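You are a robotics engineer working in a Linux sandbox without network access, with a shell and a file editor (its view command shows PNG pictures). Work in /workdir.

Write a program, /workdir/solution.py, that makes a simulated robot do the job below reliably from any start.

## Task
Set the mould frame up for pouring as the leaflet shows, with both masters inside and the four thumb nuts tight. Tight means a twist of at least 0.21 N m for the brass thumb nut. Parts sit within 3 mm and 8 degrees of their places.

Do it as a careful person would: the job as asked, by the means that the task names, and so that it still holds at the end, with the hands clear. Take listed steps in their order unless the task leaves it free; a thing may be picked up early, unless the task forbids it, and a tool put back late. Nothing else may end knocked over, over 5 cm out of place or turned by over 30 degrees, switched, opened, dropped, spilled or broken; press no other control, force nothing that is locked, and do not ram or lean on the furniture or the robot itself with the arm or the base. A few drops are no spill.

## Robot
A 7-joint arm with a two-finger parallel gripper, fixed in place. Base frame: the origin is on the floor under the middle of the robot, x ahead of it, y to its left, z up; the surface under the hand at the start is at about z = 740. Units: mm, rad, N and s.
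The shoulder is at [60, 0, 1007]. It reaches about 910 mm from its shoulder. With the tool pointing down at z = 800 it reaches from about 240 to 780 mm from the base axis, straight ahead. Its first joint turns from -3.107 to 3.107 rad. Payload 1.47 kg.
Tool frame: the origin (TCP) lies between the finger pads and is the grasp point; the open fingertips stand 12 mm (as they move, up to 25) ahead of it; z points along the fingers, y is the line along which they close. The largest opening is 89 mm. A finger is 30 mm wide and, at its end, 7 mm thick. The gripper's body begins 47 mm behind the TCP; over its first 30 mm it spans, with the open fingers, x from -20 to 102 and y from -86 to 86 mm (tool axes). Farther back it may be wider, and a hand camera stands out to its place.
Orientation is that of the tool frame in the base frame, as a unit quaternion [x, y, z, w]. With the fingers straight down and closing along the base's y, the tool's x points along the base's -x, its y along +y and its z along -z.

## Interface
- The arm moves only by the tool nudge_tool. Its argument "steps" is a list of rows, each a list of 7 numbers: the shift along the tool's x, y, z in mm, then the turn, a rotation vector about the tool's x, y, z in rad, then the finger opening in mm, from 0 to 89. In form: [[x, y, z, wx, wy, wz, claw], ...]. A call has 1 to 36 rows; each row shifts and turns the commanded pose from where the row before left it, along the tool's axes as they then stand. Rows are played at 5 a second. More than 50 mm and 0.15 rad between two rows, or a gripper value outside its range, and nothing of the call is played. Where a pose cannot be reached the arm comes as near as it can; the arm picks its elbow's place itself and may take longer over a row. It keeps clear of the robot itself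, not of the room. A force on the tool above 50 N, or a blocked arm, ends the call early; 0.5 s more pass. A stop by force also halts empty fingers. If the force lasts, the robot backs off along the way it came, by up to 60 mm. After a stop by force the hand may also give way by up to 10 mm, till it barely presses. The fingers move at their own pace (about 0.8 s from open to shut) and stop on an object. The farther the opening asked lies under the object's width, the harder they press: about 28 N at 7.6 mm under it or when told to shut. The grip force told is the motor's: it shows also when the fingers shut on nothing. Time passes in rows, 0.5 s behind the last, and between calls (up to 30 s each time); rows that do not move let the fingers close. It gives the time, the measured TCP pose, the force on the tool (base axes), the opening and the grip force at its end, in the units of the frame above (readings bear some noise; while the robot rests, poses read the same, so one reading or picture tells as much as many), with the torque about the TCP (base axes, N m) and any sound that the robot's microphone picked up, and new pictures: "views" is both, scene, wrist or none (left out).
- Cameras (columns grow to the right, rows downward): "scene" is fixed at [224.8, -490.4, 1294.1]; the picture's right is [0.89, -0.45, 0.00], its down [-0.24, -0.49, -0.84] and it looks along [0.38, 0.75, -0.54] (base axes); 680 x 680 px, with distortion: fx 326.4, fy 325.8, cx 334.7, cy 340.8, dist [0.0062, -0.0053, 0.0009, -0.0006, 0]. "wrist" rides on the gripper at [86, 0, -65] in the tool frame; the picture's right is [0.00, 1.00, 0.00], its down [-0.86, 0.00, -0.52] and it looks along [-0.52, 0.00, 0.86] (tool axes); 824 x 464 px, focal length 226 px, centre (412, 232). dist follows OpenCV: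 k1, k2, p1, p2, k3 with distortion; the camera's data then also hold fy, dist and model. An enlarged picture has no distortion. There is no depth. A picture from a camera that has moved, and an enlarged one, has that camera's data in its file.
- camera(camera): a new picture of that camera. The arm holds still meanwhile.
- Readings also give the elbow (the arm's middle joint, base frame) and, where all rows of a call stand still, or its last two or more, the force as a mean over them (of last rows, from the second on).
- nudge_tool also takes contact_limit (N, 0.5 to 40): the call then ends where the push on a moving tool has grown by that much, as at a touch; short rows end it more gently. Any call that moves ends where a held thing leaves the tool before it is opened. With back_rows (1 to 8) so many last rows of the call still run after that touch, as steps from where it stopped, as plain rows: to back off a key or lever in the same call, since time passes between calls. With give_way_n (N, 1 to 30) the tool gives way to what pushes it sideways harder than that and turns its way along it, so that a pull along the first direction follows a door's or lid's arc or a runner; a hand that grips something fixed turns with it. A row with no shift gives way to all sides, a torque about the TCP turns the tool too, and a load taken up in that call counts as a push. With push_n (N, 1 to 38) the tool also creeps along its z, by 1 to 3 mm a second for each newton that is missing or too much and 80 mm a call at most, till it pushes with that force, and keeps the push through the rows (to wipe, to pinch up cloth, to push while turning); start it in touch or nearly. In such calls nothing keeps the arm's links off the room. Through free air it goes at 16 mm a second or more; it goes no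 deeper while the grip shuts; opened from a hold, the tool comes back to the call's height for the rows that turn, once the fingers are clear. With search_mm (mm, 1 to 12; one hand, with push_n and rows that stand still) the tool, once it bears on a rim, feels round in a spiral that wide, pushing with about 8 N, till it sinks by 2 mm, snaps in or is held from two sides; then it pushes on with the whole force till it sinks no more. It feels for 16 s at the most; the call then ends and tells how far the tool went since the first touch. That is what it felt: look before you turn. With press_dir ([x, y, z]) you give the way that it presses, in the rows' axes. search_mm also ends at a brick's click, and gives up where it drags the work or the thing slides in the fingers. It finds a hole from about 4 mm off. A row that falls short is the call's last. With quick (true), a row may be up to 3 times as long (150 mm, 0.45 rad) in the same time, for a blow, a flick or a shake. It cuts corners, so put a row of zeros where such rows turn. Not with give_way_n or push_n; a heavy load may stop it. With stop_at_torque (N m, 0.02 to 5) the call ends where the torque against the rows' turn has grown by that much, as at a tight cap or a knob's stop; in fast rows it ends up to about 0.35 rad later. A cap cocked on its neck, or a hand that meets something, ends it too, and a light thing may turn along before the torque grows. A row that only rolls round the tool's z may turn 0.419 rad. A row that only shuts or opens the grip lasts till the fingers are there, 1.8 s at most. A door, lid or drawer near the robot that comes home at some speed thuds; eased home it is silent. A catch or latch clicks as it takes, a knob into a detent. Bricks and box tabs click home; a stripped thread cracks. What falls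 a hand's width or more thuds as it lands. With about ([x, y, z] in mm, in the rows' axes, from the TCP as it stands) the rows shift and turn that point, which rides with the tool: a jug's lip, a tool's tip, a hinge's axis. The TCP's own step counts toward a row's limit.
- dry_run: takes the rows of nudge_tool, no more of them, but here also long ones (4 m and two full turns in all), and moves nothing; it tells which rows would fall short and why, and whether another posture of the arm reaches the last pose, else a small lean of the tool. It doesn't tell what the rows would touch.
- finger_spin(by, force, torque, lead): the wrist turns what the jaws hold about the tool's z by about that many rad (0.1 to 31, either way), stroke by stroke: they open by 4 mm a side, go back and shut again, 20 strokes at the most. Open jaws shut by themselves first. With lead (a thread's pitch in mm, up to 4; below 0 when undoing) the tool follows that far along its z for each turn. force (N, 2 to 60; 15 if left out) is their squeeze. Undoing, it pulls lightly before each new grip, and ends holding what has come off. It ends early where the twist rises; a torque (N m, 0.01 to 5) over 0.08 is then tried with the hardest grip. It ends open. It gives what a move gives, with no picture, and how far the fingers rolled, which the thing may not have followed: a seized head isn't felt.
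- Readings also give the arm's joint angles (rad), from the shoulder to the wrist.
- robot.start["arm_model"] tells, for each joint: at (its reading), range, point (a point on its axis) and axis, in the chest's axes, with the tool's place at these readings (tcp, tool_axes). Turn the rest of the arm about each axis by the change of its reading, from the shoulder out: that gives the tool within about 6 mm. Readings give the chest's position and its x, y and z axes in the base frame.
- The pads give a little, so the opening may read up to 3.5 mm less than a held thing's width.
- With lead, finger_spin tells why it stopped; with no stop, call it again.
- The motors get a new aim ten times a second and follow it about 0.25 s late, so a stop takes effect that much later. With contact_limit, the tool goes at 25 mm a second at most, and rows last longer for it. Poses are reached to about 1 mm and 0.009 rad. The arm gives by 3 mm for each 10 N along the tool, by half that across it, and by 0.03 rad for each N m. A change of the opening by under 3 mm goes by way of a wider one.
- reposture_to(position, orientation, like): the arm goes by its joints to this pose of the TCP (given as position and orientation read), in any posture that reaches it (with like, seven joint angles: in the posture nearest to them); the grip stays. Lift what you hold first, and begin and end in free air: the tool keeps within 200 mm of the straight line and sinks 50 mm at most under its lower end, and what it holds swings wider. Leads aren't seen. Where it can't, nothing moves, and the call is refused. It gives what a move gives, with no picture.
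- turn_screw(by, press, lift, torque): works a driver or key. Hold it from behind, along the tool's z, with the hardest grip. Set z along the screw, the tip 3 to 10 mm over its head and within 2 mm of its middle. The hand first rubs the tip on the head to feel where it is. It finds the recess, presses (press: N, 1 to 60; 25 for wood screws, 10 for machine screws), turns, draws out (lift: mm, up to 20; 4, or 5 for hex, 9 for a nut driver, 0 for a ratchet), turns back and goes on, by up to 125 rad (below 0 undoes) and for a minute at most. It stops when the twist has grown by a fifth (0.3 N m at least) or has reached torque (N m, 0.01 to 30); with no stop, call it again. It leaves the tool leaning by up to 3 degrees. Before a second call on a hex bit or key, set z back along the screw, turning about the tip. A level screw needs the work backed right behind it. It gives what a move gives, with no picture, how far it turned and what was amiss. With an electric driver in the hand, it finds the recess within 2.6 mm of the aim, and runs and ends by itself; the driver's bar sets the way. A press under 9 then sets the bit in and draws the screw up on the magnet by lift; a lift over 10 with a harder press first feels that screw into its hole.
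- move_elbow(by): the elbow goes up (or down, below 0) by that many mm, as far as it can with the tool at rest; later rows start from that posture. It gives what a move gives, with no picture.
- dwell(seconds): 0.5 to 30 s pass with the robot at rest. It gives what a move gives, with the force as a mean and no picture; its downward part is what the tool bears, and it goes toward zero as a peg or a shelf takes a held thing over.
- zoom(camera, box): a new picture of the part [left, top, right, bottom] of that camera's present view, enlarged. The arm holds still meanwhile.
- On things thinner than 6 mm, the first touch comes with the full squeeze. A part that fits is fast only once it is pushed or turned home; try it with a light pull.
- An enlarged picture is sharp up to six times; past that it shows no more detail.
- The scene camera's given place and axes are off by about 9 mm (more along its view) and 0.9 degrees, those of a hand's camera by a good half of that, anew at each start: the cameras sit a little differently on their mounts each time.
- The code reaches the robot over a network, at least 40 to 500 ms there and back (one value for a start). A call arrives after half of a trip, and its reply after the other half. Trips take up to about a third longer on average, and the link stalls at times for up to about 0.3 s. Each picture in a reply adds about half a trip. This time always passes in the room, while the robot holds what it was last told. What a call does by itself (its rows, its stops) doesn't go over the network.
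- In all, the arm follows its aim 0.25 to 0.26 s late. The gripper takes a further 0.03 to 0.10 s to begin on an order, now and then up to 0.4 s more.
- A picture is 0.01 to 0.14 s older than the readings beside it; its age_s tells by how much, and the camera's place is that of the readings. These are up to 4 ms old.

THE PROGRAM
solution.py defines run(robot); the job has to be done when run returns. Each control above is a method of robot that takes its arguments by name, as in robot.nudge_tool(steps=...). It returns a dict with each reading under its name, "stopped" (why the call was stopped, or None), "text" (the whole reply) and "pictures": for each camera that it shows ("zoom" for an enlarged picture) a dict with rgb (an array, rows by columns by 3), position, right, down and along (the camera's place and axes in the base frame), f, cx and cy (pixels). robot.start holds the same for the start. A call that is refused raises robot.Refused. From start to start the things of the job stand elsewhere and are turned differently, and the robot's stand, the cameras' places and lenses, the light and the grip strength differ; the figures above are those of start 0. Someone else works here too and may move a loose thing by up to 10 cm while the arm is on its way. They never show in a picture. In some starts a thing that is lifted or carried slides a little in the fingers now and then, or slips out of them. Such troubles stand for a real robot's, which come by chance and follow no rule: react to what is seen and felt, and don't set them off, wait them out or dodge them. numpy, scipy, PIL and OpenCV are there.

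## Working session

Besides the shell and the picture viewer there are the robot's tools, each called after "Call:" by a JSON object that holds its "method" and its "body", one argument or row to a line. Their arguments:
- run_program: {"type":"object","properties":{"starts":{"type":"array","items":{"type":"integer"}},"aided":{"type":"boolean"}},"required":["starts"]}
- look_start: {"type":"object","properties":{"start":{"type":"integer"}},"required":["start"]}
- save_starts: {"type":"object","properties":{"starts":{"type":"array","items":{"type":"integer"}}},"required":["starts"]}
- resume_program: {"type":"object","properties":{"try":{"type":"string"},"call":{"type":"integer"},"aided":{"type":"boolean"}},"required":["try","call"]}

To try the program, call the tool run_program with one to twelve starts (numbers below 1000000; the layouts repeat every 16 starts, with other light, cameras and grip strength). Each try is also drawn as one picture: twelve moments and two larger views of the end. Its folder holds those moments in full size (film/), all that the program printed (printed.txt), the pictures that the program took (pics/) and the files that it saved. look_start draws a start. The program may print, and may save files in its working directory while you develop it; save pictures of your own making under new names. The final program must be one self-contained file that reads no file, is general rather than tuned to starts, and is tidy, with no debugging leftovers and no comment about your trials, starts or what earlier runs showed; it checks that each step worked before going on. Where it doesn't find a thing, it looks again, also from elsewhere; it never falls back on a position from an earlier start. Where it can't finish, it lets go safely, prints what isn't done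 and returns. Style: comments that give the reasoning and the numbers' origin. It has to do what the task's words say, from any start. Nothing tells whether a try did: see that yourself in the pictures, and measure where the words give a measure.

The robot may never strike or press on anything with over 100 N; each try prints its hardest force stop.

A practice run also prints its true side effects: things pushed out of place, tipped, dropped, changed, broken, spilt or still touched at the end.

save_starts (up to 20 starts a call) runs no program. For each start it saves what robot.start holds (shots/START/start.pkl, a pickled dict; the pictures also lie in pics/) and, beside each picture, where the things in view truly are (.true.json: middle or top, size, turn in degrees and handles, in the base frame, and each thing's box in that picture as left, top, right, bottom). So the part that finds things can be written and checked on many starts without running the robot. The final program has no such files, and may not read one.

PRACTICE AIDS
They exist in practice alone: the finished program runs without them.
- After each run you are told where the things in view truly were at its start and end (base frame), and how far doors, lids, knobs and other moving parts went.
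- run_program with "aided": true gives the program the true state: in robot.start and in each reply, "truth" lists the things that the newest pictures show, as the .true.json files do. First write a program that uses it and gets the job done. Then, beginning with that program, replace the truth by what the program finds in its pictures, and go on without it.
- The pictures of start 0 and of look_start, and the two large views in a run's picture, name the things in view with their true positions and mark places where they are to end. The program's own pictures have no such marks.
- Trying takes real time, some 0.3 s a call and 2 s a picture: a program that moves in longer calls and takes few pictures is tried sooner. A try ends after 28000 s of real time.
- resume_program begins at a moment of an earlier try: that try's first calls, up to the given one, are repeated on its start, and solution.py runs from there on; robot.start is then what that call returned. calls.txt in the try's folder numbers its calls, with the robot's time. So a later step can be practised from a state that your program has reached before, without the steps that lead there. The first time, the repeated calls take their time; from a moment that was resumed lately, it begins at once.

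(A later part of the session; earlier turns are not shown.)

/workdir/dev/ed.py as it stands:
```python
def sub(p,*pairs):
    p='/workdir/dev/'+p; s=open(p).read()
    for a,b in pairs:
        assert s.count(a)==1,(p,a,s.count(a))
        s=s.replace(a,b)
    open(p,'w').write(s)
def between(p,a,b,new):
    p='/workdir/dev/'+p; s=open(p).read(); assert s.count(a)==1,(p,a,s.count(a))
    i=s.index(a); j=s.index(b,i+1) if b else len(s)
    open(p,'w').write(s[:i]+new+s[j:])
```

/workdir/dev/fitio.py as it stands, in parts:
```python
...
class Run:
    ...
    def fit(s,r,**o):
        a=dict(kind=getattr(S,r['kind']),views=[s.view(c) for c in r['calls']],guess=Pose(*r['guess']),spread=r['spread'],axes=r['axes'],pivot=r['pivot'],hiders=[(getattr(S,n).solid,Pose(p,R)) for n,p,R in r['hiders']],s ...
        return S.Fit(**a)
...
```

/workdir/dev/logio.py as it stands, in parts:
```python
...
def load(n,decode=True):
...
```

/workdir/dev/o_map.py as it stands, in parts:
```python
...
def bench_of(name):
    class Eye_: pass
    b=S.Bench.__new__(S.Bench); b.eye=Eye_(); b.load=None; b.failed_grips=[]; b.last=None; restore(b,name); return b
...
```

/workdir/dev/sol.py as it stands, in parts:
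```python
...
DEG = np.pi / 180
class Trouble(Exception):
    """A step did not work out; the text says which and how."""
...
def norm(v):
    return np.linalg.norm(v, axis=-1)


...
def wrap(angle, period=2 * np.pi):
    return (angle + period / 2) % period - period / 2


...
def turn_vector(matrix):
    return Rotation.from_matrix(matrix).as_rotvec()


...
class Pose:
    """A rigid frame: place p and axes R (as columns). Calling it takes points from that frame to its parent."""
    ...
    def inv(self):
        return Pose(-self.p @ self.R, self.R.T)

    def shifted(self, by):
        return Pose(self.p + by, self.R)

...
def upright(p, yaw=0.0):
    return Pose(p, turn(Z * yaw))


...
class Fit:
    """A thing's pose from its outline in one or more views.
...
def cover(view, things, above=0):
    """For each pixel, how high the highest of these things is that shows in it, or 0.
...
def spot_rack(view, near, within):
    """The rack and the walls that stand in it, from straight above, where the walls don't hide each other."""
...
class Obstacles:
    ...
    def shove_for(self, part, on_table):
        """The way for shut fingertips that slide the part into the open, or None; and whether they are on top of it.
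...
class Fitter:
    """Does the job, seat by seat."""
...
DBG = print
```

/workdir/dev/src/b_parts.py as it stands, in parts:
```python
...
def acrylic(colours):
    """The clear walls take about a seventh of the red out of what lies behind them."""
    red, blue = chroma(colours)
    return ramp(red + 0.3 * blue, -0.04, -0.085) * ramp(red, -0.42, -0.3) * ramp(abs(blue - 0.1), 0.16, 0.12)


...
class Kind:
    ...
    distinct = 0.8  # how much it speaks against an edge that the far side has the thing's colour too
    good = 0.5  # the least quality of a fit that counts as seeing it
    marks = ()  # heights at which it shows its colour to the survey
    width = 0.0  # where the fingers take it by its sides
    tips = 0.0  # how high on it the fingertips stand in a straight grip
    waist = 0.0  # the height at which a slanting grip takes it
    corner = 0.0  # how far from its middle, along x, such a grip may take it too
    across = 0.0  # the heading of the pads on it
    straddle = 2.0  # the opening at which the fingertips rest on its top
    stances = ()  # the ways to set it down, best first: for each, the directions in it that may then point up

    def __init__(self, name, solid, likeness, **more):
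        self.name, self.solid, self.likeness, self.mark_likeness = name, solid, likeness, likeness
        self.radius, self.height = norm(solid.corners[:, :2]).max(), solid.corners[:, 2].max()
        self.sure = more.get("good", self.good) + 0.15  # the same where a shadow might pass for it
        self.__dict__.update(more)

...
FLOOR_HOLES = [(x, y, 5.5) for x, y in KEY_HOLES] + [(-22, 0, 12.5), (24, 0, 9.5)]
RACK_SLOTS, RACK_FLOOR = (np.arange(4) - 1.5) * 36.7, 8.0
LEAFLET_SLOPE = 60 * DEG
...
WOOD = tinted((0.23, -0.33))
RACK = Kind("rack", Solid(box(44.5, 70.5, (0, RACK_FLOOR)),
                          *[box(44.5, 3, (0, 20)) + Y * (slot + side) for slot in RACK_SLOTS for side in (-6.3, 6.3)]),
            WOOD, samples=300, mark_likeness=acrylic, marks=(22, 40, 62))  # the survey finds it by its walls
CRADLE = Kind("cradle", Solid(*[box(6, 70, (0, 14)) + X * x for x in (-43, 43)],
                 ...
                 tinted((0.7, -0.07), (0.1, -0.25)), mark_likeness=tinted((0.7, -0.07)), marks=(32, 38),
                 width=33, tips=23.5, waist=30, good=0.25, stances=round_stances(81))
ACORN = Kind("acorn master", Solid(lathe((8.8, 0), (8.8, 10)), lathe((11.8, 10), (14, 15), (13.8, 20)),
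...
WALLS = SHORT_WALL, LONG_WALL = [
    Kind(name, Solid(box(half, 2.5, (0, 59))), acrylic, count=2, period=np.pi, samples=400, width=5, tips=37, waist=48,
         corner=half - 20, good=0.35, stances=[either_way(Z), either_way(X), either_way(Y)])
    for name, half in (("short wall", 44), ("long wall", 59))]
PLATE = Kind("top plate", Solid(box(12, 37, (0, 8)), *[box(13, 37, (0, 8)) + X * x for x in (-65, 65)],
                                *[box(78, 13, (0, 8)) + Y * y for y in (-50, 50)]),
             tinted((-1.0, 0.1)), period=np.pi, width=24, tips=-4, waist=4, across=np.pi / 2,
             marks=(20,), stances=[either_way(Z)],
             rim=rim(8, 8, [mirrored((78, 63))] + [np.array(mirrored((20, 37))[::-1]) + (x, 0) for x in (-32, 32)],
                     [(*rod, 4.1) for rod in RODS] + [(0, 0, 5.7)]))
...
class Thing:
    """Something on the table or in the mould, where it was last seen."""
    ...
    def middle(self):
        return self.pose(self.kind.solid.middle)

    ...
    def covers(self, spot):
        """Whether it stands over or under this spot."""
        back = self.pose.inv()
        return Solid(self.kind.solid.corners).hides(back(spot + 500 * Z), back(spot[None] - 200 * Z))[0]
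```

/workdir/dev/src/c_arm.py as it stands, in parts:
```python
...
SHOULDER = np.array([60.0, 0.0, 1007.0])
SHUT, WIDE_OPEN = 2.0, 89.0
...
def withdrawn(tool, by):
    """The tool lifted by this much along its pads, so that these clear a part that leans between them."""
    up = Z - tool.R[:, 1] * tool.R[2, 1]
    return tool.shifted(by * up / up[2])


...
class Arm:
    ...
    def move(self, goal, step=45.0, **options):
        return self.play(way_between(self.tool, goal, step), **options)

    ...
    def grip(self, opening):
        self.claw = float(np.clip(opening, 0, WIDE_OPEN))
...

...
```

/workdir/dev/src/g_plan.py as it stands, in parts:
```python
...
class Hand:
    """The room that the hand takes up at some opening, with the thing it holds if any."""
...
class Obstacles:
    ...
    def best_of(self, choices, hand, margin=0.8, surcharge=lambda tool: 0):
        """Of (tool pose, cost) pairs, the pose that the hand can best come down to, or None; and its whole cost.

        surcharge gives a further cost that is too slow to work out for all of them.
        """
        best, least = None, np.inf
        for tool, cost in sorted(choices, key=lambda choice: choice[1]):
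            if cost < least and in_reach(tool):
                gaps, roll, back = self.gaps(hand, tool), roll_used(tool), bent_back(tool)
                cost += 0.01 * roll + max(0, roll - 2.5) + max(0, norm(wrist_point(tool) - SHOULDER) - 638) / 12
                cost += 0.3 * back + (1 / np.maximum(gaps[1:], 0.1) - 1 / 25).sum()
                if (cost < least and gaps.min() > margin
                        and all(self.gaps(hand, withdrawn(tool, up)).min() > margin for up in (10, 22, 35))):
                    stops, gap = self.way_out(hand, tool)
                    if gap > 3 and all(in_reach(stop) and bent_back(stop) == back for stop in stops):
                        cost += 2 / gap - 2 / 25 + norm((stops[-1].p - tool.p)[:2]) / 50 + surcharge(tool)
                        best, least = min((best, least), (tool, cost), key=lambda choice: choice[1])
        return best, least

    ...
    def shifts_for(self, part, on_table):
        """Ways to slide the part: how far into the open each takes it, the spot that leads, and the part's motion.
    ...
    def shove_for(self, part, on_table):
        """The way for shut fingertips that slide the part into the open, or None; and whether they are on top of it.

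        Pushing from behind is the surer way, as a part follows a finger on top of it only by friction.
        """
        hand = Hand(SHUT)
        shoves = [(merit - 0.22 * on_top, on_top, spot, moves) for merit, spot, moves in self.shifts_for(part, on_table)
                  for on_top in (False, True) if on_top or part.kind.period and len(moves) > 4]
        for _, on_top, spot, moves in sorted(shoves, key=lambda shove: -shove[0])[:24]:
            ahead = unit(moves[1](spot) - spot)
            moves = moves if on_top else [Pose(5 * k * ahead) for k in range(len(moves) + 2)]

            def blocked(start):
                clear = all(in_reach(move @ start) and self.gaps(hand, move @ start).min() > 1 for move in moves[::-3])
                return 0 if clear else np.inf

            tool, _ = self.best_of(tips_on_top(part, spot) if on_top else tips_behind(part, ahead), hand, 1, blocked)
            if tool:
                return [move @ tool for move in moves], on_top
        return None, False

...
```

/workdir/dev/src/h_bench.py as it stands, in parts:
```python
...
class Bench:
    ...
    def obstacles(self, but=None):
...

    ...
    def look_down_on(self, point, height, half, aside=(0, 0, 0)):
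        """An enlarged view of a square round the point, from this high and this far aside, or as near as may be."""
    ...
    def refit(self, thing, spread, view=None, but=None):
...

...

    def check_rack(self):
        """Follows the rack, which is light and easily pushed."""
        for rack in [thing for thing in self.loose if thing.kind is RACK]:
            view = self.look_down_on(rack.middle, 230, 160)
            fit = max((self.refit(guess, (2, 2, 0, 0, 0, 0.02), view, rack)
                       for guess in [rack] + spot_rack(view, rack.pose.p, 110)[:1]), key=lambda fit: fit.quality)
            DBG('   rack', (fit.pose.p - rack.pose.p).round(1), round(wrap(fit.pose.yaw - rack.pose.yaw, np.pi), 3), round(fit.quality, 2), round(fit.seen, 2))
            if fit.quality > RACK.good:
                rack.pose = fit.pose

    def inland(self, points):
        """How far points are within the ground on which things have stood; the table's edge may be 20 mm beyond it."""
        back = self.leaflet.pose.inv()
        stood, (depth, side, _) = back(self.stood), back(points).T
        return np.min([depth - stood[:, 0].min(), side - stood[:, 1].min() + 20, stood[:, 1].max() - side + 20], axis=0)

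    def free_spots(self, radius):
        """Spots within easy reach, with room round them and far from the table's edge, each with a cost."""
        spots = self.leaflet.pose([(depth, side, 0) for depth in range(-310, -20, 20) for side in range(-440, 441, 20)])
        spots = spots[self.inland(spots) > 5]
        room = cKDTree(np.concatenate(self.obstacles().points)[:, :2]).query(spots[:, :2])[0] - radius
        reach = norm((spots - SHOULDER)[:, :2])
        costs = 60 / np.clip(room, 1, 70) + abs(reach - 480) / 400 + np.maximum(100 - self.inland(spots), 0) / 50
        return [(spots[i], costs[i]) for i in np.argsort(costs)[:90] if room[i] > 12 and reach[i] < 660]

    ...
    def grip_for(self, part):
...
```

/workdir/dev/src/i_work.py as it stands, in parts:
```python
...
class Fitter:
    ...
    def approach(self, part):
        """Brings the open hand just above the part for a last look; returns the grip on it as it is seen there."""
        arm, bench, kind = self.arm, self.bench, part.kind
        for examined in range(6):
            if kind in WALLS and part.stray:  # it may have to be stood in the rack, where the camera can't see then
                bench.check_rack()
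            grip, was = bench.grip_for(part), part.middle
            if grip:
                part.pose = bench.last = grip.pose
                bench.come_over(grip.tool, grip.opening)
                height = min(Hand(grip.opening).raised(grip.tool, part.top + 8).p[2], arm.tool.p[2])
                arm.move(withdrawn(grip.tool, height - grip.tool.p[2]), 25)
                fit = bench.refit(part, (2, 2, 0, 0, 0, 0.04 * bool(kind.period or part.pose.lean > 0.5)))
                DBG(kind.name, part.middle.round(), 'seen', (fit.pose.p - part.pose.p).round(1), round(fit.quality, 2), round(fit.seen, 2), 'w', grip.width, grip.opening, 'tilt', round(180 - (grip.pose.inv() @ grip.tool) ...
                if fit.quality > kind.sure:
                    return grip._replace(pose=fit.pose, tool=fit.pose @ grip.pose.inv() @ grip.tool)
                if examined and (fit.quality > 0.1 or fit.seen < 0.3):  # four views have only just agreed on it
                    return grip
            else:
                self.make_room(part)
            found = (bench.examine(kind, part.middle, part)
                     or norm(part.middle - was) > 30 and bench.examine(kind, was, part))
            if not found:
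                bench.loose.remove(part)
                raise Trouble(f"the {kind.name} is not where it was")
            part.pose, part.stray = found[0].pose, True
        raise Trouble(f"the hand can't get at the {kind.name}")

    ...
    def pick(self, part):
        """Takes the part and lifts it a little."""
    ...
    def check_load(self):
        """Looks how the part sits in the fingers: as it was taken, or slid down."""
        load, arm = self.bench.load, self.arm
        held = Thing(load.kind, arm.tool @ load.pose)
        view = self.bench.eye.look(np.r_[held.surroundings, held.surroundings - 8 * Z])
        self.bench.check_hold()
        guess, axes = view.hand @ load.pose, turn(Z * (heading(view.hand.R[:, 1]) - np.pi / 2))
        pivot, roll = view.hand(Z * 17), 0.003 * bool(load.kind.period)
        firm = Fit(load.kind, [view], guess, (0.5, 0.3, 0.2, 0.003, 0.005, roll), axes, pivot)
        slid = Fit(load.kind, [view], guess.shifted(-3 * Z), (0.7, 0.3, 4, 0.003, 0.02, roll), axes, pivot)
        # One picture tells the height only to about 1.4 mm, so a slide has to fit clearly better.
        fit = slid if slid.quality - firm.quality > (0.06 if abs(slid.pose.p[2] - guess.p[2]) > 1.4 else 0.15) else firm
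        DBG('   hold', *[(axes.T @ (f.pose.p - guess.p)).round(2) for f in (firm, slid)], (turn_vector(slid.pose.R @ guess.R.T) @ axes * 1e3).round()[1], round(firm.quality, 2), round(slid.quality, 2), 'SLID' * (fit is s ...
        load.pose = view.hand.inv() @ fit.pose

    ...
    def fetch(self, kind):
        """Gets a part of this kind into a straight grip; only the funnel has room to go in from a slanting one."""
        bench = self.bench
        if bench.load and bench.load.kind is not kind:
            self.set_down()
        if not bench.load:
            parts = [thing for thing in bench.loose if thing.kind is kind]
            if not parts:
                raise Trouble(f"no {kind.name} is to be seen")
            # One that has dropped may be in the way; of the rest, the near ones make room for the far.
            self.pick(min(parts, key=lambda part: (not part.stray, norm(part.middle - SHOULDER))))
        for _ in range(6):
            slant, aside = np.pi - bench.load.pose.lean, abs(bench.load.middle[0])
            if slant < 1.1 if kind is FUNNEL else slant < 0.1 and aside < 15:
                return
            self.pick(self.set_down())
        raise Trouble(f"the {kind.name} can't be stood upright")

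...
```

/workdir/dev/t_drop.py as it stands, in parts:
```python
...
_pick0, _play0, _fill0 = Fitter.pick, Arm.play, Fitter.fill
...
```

```bash
cd /workdir/dev; export OMP_NUM_THREADS=1; sed -i 's/if gap > 3 and all(in_reach/if gap > 1.5 and all(in_reach/' src/g_plan.py; ./build.sh; (timeout 300 python3 o_plan.py 29_14 32_14 > /tmp/p1 &) ; cat > /tmp/a.py <<'E'
import sys; sys.path.insert(0,'/workdir/dev')
from o_map import *
from fitio import Run
np.set_printoptions(suppress=True,precision=1,linewidth=180)
for run in '37_40 37_41 37_42 37_43 37_44 37_45 37_46 37_47 33_1 33_2 33_4 33_7 33_9 33_12'.split():
    R=Run(run); r=[r for r in R.F if r['by']=='check_load' and r['kind']=='TOADSTOOL'][0]; g=Pose(*r['guess']); out=[]
    for sp in ((0.5,0.3,0.2,0.003,0.005,0),(0.5,0.3,0.2,0.05,0.005,0),(0.5,0.3,0.8,0.05,0.02,0)):
        f=R.fit(r,spread=sp)
        out+=[r['axes'].T@(f.pose.p-g.p),(S.turn_vector(f.pose.R@g.R.T)@r['axes']*1e3).round()[:2],round(f.quality,2),'|']
    print(run,*out)
E
timeout 500 python3 /tmp/a.py; cat /tmp/p1;  grep -h -A16 "toadstool master \[" ../runs/037_start*/out.txt | grep -E -A1 "toadstool|touch" | grep -E "toadstool|touch|down" | cut -c1-50 | paste - - - | head -20
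```

```text
2339 solution.py
37_40 [ 0.6 -0.3  0.1] [ 0. -1.] 0.27 | [0.7 3.4 0.4] [111.  -1.] 0.59 | [0.1 3.2 1.3] [109.  -3.] 0.72 |
37_41 [ 0.2 -0.1  0.1] [-1. -0.] 0.58 | [ 0.2 -0.3  0.1] [-8. -0.] 0.57 | [-0.  -0.3  0.4] [-8. -1.] 0.61 |
37_42 [0.7 0.1 0.1] [-1. -1.] 0.63 | [ 0.7 -0.   0.1] [-6. -1.] 0.65 | [ 0.4 -0.   0.6] [-5. -6.] 0.66 |
37_43 [0.2 0.1 0.1] [ 1. -1.] 0.68 | [0.2 0.2 0.1] [ 4. -1.] 0.67 | [0.2 0.1 0.2] [ 3. -7.] 0.68 |
37_44 [-0.2  0.1  0. ] [ 0. -0.] 0.62 | [-0.1  0.1  0. ] [ 2. -0.] 0.6 | [-0.1  0.2  0. ] [ 2. -2.] 0.6 |
37_45 [ 0.6 -0.2  0.1] [-0. -1.] 0.22 | [0.7 2.8 0.3] [90. -1.] 0.48 | [-0.2  2.8  1.7] [88. -0.] 0.68 |
37_46 [-0.3 -0.  -0. ] [-0. -1.] 0.37 | [-0.3 -0.2 -0. ] [-10.  -1.] 0.38 | [-0.1 -0.3 -0.1] [-10.  -7.] 0.4 |
37_47 [ 0.  -0.   0.1] [ 0. -1.] 0.49 | [-0.  -0.   0.1] [ 1. -1.] 0.48 | [-0.1 -0.   0.2] [ 2. -6.] 0.48 |
33_1 [ 0.4 -0.1  0.1] [ 0. -1.] 0.45 | [ 0.3 -0.   0.1] [ 5. -0.] 0.47 | [ 0.1 -0.   0.5] [ 5. -2.] 0.48 |
33_2 [-0.2  0.1 -0.1] [-0. -1.] 0.8 | [-0.2  0.  -0.1] [-0. -1.] 0.8 | [-0.2  0.1 -0.2] [ 1. -3.] 0.81 |
33_4 [0.4 0.1 0.1] [-1. -2.] 0.43 | [ 0.5 -0.2  0.1] [-12.  -1.] 0.5 | [-0.  -0.2  0.9] [-11.  -4.] 0.57 |
33_7 [0.1 0.  0.1] [-0. -1.] 0.4 | [ 0.1 -0.2  0.1] [-6. -1.] 0.4 | [ 0.1 -0.3  0.4] [-11.  -7.] 0.45 |
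33_9 [ 0.6 -0.1  0.2] [-0. -2.] 0.67 | [ 0.6 -0.2  0.2] [-2. -2.] 0.67 | [ 0.4 -0.2  0.6] [ -3. -12.] 0.68 |
33_12 [0.1 0.  0.1] [ 1. -0.] 0.66 | [0.2 0.2 0.1] [10. -1.] 0.65 | [0.1 0.2 0.3] [ 9. -5.] 0.67 |
 210 toadstool master [381. 171. 762.] seen [-0.2 	 231    touch 5 [-0.7  0.9  6.3]	 232    down [-0.5  1.2  5.9] [-1.  1.  1.] True
 302    examined toadstool master [398. 385. 740.]	 308 toadstool master [393. 377. 777.] seen [-0.6 	 329 toadstool master [571. 104. 762.] seen [-0.8 
 345    touch 0 [-0.9 -0.2  4. ]	 346    down [-0.3 -0.4  0.8] [ 1.  0. -0.] False	 369    touch 0 [-0.3 -0.2 75.4]
 370    down [-0.6 -0.3  0. ] [-0. -0. -0.] True	 558    contents toadstool master [ 0.4 -0.3  0. ]	 578    touch 0 [ 0.3  0.4 16.8]
 579    down [ 0.7 -0.2  0.3] [-0.  0. -4.] False	 203 toadstool master [396.  80. 762.] seen [-0.6 	 218    touch 1 [-0.3 -0.9  4.6]
 219    down [-0.4 -0.3  0.2] [1. 1. 0.] False	 243    touch 0 [-0.8 -0.2 76.9]	 244    down [-0.1  0.2  0.3] [-0. -1. -0.] False
 436    contents toadstool master [0.2 0.2 0. ] 0.	 456    touch 0 [-0.2  0.5 16.7]	 457    down [0.1 0.5 2.3] [-1. -0.  2.] False
 245 toadstool master [117. 351. 762.] seen [0.2 0	 261    touch 0 [-0.2 -0.3  3.7]	 262    down [-0.8  0.5  0.9] [0. 0. 2.] False
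 287    touch 0 [-0.7  0.7 78.7]	 288    down [-0.7  1.3 78.5] [-1.  0.  0.] True	 488    contents toadstool master [-0.3  0.1  0. ]
 508    touch 0 [-0.  -0.6 16.7]	 509    down [0.2 0.5 0.6] [-0.  0. -2.] False	 240 toadstool master [201. 295. 762.] seen [ 1.8 
 253    examined toadstool master [201. 295. 740.]	 258 toadstool master [202. 294. 763.] seen [ 0.4 	 272    touch 0 [-0.8  0.4  3.7]
 273    down [-0.9  0.4  0.4] [-0.  0. -0.] False	 298    touch 0 [-0.  -0.4 78.1]	 299    down [-0.9 -0.2 -0.2] [-2. -2. -1.] False
 491    contents toadstool master [-0.4  0.   0. ]	 511    touch 0 [ 0.5  0.  16.7]	 512    down [-0.2  0.   1.3] [-1.  1. -3.] False
 193 toadstool master [311. 268. 762.] seen [-0.1 	 210    touch 0 [-0.2 -0.1  3.3]	 211    down [-0.5 -0.2  0.3] [-0.  0.  0.] False
 234    touch 0 [ 0.5 -0.1 76. ]	 235    down [0.5 0.8 0.1] [0. 0. 1.] False	 436    contents toadstool master [-0.9 -0.1  0. ]
 457    touch 0 [ 0.5 -0.7 16.8]	 458    down [ 0.8 -0.7  0.3] [ 0. -0. -2.] False	 416 toadstool master [343. 155. 762.] seen [ 0.5 
 462    touch [ 0.5 -0.3  7.3]	 462 TROUBLE the toadstool master finds no way int	 504    touch [1.2 0.2 7. ]
 504 TROUBLE the toadstool master finds no way int	 546    touch [-0.   0.6  7.3]	 546 TROUBLE the toadstool master finds no way int
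 683 toadstool master [ 400. -226.  762.] seen [-3	 698    touch 1 [ 0.2 -0.1  3.2]	 699    down [ 0.1 -0.4  0.6] [ 0.  0. -1.] False
 722    touch 0 [ 0.1  0.  77.2]	 723    down [ 0.  -0.5  1.1] [-0. -0. -0.] False	 233 toadstool master [392. 282. 762.] seen [-0.1 
```

```bash
cd /workdir/dev; export OMP_NUM_THREADS=1; python3 - <<'E'
from ed import *
sub('src/b_parts.py',('''    straddle = 2.0  #''','''    wobble = 0.003  # how far it may lean toward a pad in the grip
    straddle = 2.0  #'''),("waist=30, good=0.25,","waist=30, good=0.25, wobble=0.05,"))
sub('src/i_work.py',('''        firm = Fit(load.kind, [view], guess, (0.5, 0.3, 0.2, 0.003, 0.005, roll), axes, pivot)
        slid = Fit(load.kind, [view], guess.shifted(-3 * Z), (0.7, 0.3, 4, 0.003, 0.02, roll), axes, pivot)
''','''        firm = Fit(load.kind, [view], guess, (0.5, 0.3, 0.2, load.kind.wobble, 0.005, roll), axes, pivot)
        slid = Fit(load.kind, [view], guess.shifted(-3 * Z), (0.7, 0.3, 4, load.kind.wobble, 0.02, roll), axes, pivot)
'''),
('''                arm.move(withdrawn(grip.tool, height - grip.tool.p[2]), 25)
''','''                careful = {"step": 5, "contact_limit": 4} if part.stray else {"step": 25}
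                arm.move(withdrawn(grip.tool, height - grip.tool.p[2]), **careful)
'''),
('''            self.pick(min(parts, key=lambda part: (not part.stray, norm(part.middle - SHOULDER))))
''','''            urgent = [part for part in parts if part.stray and (bench.base.covers(part.middle) or bench.grip_for(part))]
            self.pick(min(urgent or parts, key=lambda part: (part.stray, norm(part.middle - SHOULDER))))
'''))
between('src/h_bench.py','    def check_rack(','    def inland','''    def check_rack(self):
        """Follows the rack, which is light and easily pushed. The walls that stand in it tell its slots apart."""
        for rack in [thing for thing in self.loose if thing.kind is RACK]:
            view, guesses = self.look_down_on(rack.middle, 230, 160), [rack.pose]
            places = {thing: rack.pose.inv() @ thing.pose for thing in self.loose if thing.kind in (RACK, *WALLS)
                      and abs(thing.pose.R[:, 1] @ rack.pose.R[:, 1]) > 0.99 and rack.covers(thing.middle)}

            def put(pose):
                for thing, place in places.items():
                    thing.pose = pose @ place

            def agreement(pose):
                put(pose)
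                return np.mean([self.refit(thing, (0.7, 0.7, 0, 0, 0, 0.005), view).quality for thing in places])

            for found in spot_rack(view, rack.pose.p, 110)[:1]:
                pose = upright(found.pose.p, rack.pose.yaw + wrap(found.pose.yaw - rack.pose.yaw, np.pi))
                guesses += [pose @ Pose(Y * slots * RACK_PITCH) for slots in (0, -1, 1)]
            DBG('   rack', *[((g.p - guesses[0].p)[:2].round(), round(agreement(g), 2)) for g in guesses])
            put(max(guesses, key=agreement))
            fit = self.refit(rack, (1, 1, 0, 0, 0, 0.015), view)
            put(fit.pose if fit.quality > RACK.good else rack.pose)

''')
sub('src/b_parts.py',("RACK_SLOTS, RACK_FLOOR = (np.arange(4) - 1.5) * 36.7, 8.0","RACK_PITCH, RACK_FLOOR = 36.7, 8.0\nRACK_SLOTS = (np.arange(4) - 1.5) * RACK_PITCH"),
 ("WOOD, samples=300, mark_likeness","WOOD, samples=300, good=0.3, mark_likeness"))
E
./build.sh; cat > /tmp/a.py <<'E'
import sys; sys.path.insert(0,'/workdir/dev')
from o_map import *
from fitio import Run
np.set_printoptions(suppress=True,precision=1,linewidth=180,legacy='1.25')
R=Run('37_45')
for c in (975,995,1148,1292,1439,1584,1742):
    b=bench_of('037_start45/state972.pkl'); b.look_down_on=lambda *a: R.view(c); b.check_rack()
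    print(c,[t.middle[:2] for t in b.loose if t.kind in (S.RACK,*S.WALLS)])
b=bench_of('037_start45/state972.pkl')
w=[t for t in b.loose if t.kind is S.SHORT_WALL and t.pose.lean>1][0]
import time; t=time.time(); g=b.grip_for(w); print(g and (g.tool.p,g.tool.lean/DEG,g.opening),time.time()-t)
way,top=b.obstacles(w).shove_for(w,lambda s:b.inland(s)>-5); print(top,way and (way[0].p,way[-1].p-way[0].p),time.time()-t)
E
timeout 500 python3 /tmp/a.py
```

```text
2356 solution.py
rack 0.57 [ 2. -1.  0.] 106.0
   rack (array([0., 0.]), 0.61) (array([ 2., -1.]), 0.59) (array([38.,  9.]), 0.48) (array([-33., -11.]), 0.29)
975 [array([ 453.2, -303.6]), array([ 506.5, -289.7]), array([ 471., -299.]), array([ 435.5, -308.3]), array([ 403.8, -313.6])]
rack 0.54 [-16.   5.   0.] 104.0
   rack (array([0., 0.]), 0.01) (array([-16.,   5.]), 0.15) (array([20., 14.]), 0.13) (array([-51.,  -4.]), 0.04)
995 [array([ 437.8, -298.4]), array([ 491.2, -285. ]), array([ 455.6, -293.9]), array([ 420. , -302.9]), array([ 403.8, -313.6])]
rack 0.59 [-14.   5.   0.] 104.0
   rack (array([0., 0.]), 0.02) (array([-14.,   5.]), 0.2) (array([21., 14.]), 0.18) (array([-50.,  -4.]), 0.06)
1148 [array([ 439.2, -298. ]), array([ 492.6, -284.6]), array([ 457. , -293.5]), array([ 421.4, -302.5]), array([ 403.8, -313.6])]
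rack 0.57 [17. 14.  0.] 104.0
   rack (array([0., 0.]), 0.01) (array([17., 14.]), 0.15) (array([53., 23.]), 0.07) (array([-18.,   5.]), 0.14)
1292 [array([ 471. , -289.1]), array([ 524.4, -275.6]), array([ 488.8, -284.6]), array([ 453.2, -293.6]), array([ 403.8, -313.6])]
rack 0.58 [-20.   5.   0.] 104.0
   rack (array([0., 0.]), 0.0) (array([-20.,   5.]), 0.2) (array([15., 14.]), 0.15) (array([-56.,  -4.]), 0.11)
1439 [array([ 432.8, -298.5]), array([ 486.1, -284.9]), array([ 450.6, -294. ]), array([ 415., -303.]), array([ 403.8, -313.6])]
rack 0.57 [14. 13.  0.] 104.0
   rack (array([0., 0.]), 0.0) (array([14., 13.]), 0.15) (array([50., 22.]), 0.06) (array([-21.,   4.]), 0.2)
1584 [array([ 432.2, -299.4]), array([ 485.5, -285.7]), array([ 450. , -294.8]), array([ 414.4, -304. ]), array([ 403.8, -313.6])]
rack 0.57 [-25.   4.   0.] 106.0
   rack (array([0., 0.]), 0.0) (array([-25.,   4.]), 0.33) (array([11., 14.]), 0.34) (array([-60.,  -6.]), 0.05)
1742 [array([ 463.5, -289.1]), array([ 516.5, -274. ]), array([ 481.2, -284.1]), array([ 445.9, -294.2]), array([ 403.8, -313.6])]
None 4.028620719909668
False None 33.65588092803955
```

```bash
cd /workdir/dev; export OMP_NUM_THREADS=1; python3 - <<'E'
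from ed import *
between('src/h_bench.py','    def check_rack(','    def inland','''    def check_rack(self):
        """Follows the rack, which is light and easily pushed, and the walls that stand in it."""
        for rack in [thing for thing in self.loose if thing.kind is RACK]:
            view = self.look_down_on(rack.middle, 230, 160)
            colours = cv2.GaussianBlur(view.rgb, (0, 0), 1) * self.eye.gains
            shown = np.maximum(WOOD(colours), acrylic(colours))
            riders = [thing for thing in self.loose if thing.kind in (RACK, *WALLS)
                      and abs(thing.pose.R[:, 1] @ rack.pose.R[:, 1]) > 0.99 and rack.covers(thing.middle)]

            def moved(pose):
                return [Thing(thing.kind, pose @ rack.pose.inv() @ thing.pose) for thing in riders]

            for found in spot_rack(view, rack.pose.p, 110)[:1]:  # its ribs alone may put it a slot off
                pose = upright(found.pose.p, rack.pose.yaw + wrap(found.pose.yaw - rack.pose.yaw, np.pi))
                guesses = [rack.pose] + [pose @ Pose(Y * slots * RACK_PITCH) for slots in (0, -1, 1)]
                pose = max(guesses, key=lambda guess: (shown - 0.5)[cover(view, moved(guess)) > 0].sum())
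                fit = Fit(RACK, [view], pose, (1, 1, 0, 0, 0, 0.015))
                DBG('   rack', (pose.p - rack.pose.p).round(1), (fit.pose.p - pose.p).round(1), round(fit.quality, 2), [int((shown - 0.5)[cover(view, moved(g)) > 0].sum() / 100) for g in guesses])
                for thing, there in zip(riders, moved(fit.pose if fit.quality > RACK.good else pose)):
                    thing.pose = there.pose

''')
sub('src/g_plan.py',('''        hand = Hand(SHUT)
        shoves = [(merit - 0.22 * on_top, on_top, spot, moves) for merit, spot, moves in self.shifts_for(part, on_table)
                  for on_top in (False, True) if on_top or part.kind.period and len(moves) > 4]
        for _, on_top, spot, moves in sorted(shoves, key=lambda shove: -shove[0])[:24]:
''','''        hand, shifts = Hand(SHUT), sorted(self.shifts_for(part, on_table), key=lambda shift: -shift[0])
        drags = [(merit - 0.22, True, spot, moves) for merit, spot, moves in shifts]
        pushes = [(merit, False, spot, moves) for merit, spot, moves in shifts
                  if part.kind.period and len(moves) > 3 and norm(spot - part.middle) < 1]
        for _, on_top, spot, moves in sorted(drags[:16] + pushes[:8], key=lambda shove: -shove[0]):
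'''))
E
./build.sh; timeout 500 python3 /tmp/a.py | grep -v '^rack'
```

```text
2355 solution.py
   rack [0. 0. 0.] [ 0.1 -0.1  0. ] 0.27 [111, 104, -26, 53]
975 [array([ 453.1, -303.5]), array([ 506.5, -290.1]), array([ 470.9, -299. ]), array([ 435.3, -307.9]), array([ 403.8, -313.6])]
   rack [-15.8   5.2   0. ] [ 0.6 -0.3  0. ] 0.22 [22, 38, -5, -1]
995 [array([ 437.4, -298.2]), array([ 490.8, -284.9]), array([ 455.2, -293.8]), array([ 419.6, -302.7]), array([ 403.8, -313.6])]
   rack [-14.2   5.2   0. ] [-0.4 -0.1  0. ] 0.26 [65, 92, -6, 39]
1148 [array([ 438.9, -298.2]), array([ 492.3, -284.9]), array([ 456.7, -293.8]), array([ 421.1, -302.7]), array([ 403.8, -313.6])]
   rack [-18.4   5.4   0. ] [ 0.2 -0.4  0. ] 0.25 [41, -7, -93, 84]
1292 [array([ 434.8, -298.1]), array([ 488.2, -284.8]), array([ 452.6, -293.7]), array([ 417. , -302.5]), array([ 403.8, -313.6])]
   rack [-20.2   5.2   0. ] [ 0.1 -0.3  0. ] 0.25 [32, 84, -9, 36]
1439 [array([ 432.9, -298.2]), array([ 486.3, -284.9]), array([ 450.7, -293.8]), array([ 415.1, -302.7]), array([ 403.8, -313.6])]
   rack [-21.4   3.9   0. ] [ 0.1 -0.3  0. ] 0.24 [27, -11, -103, 79]
1584 [array([ 431.8, -299.6]), array([ 485.2, -286.3]), array([ 449.6, -295.2]), array([ 414., -304.]), array([ 403.8, -313.6])]
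   rack [-24.8   3.8   0. ] [-0.   0.2  0. ] 0.24 [-25, 68, -46, 44]
1742 [array([ 428.4, -299.7]), array([ 481.3, -284.5]), array([ 446. , -294.7]), array([ 410.7, -304.8]), array([ 403.8, -313.6])]
None 4.0337159633636475
True (array([ 403.8, -313.6,  789.3]), array([-19.3,   5.2,   0. ])) 17.37383770942688
```

```bash
cd /workdir/dev; export OMP_NUM_THREADS=1; python3 - <<'E'
from ed import *
sub('src/h_bench.py',("moved(fit.pose if fit.quality > RACK.good else pose)","moved(fit.pose)"),(", [int((shown - 0.5)[cover(view, moved(g)) > 0].sum() / 100) for g in guesses]",""))
sub('src/b_parts.py',("samples=300, good=0.3, ","samples=300, "))
E
cat > t_walls.py <<'E'
_ODDS = dict.fromkeys(_ODDS, 0); _ODDS.update({'short wall': .8, 'long wall': .8})
def _fill2(s, seat):
    if seat.kind is PLATE: raise Trouble('harness ends')
    try: _fill0(s, seat, 4)
    except Trouble as t:
        DBG('GAVE UP', seat.kind.name, t); raise
Fitter.fill = _fill2
E
cd ..; dev/build.sh dev/t_drop.py dev/t_walls.py
```

```text
2399 solution.py
```

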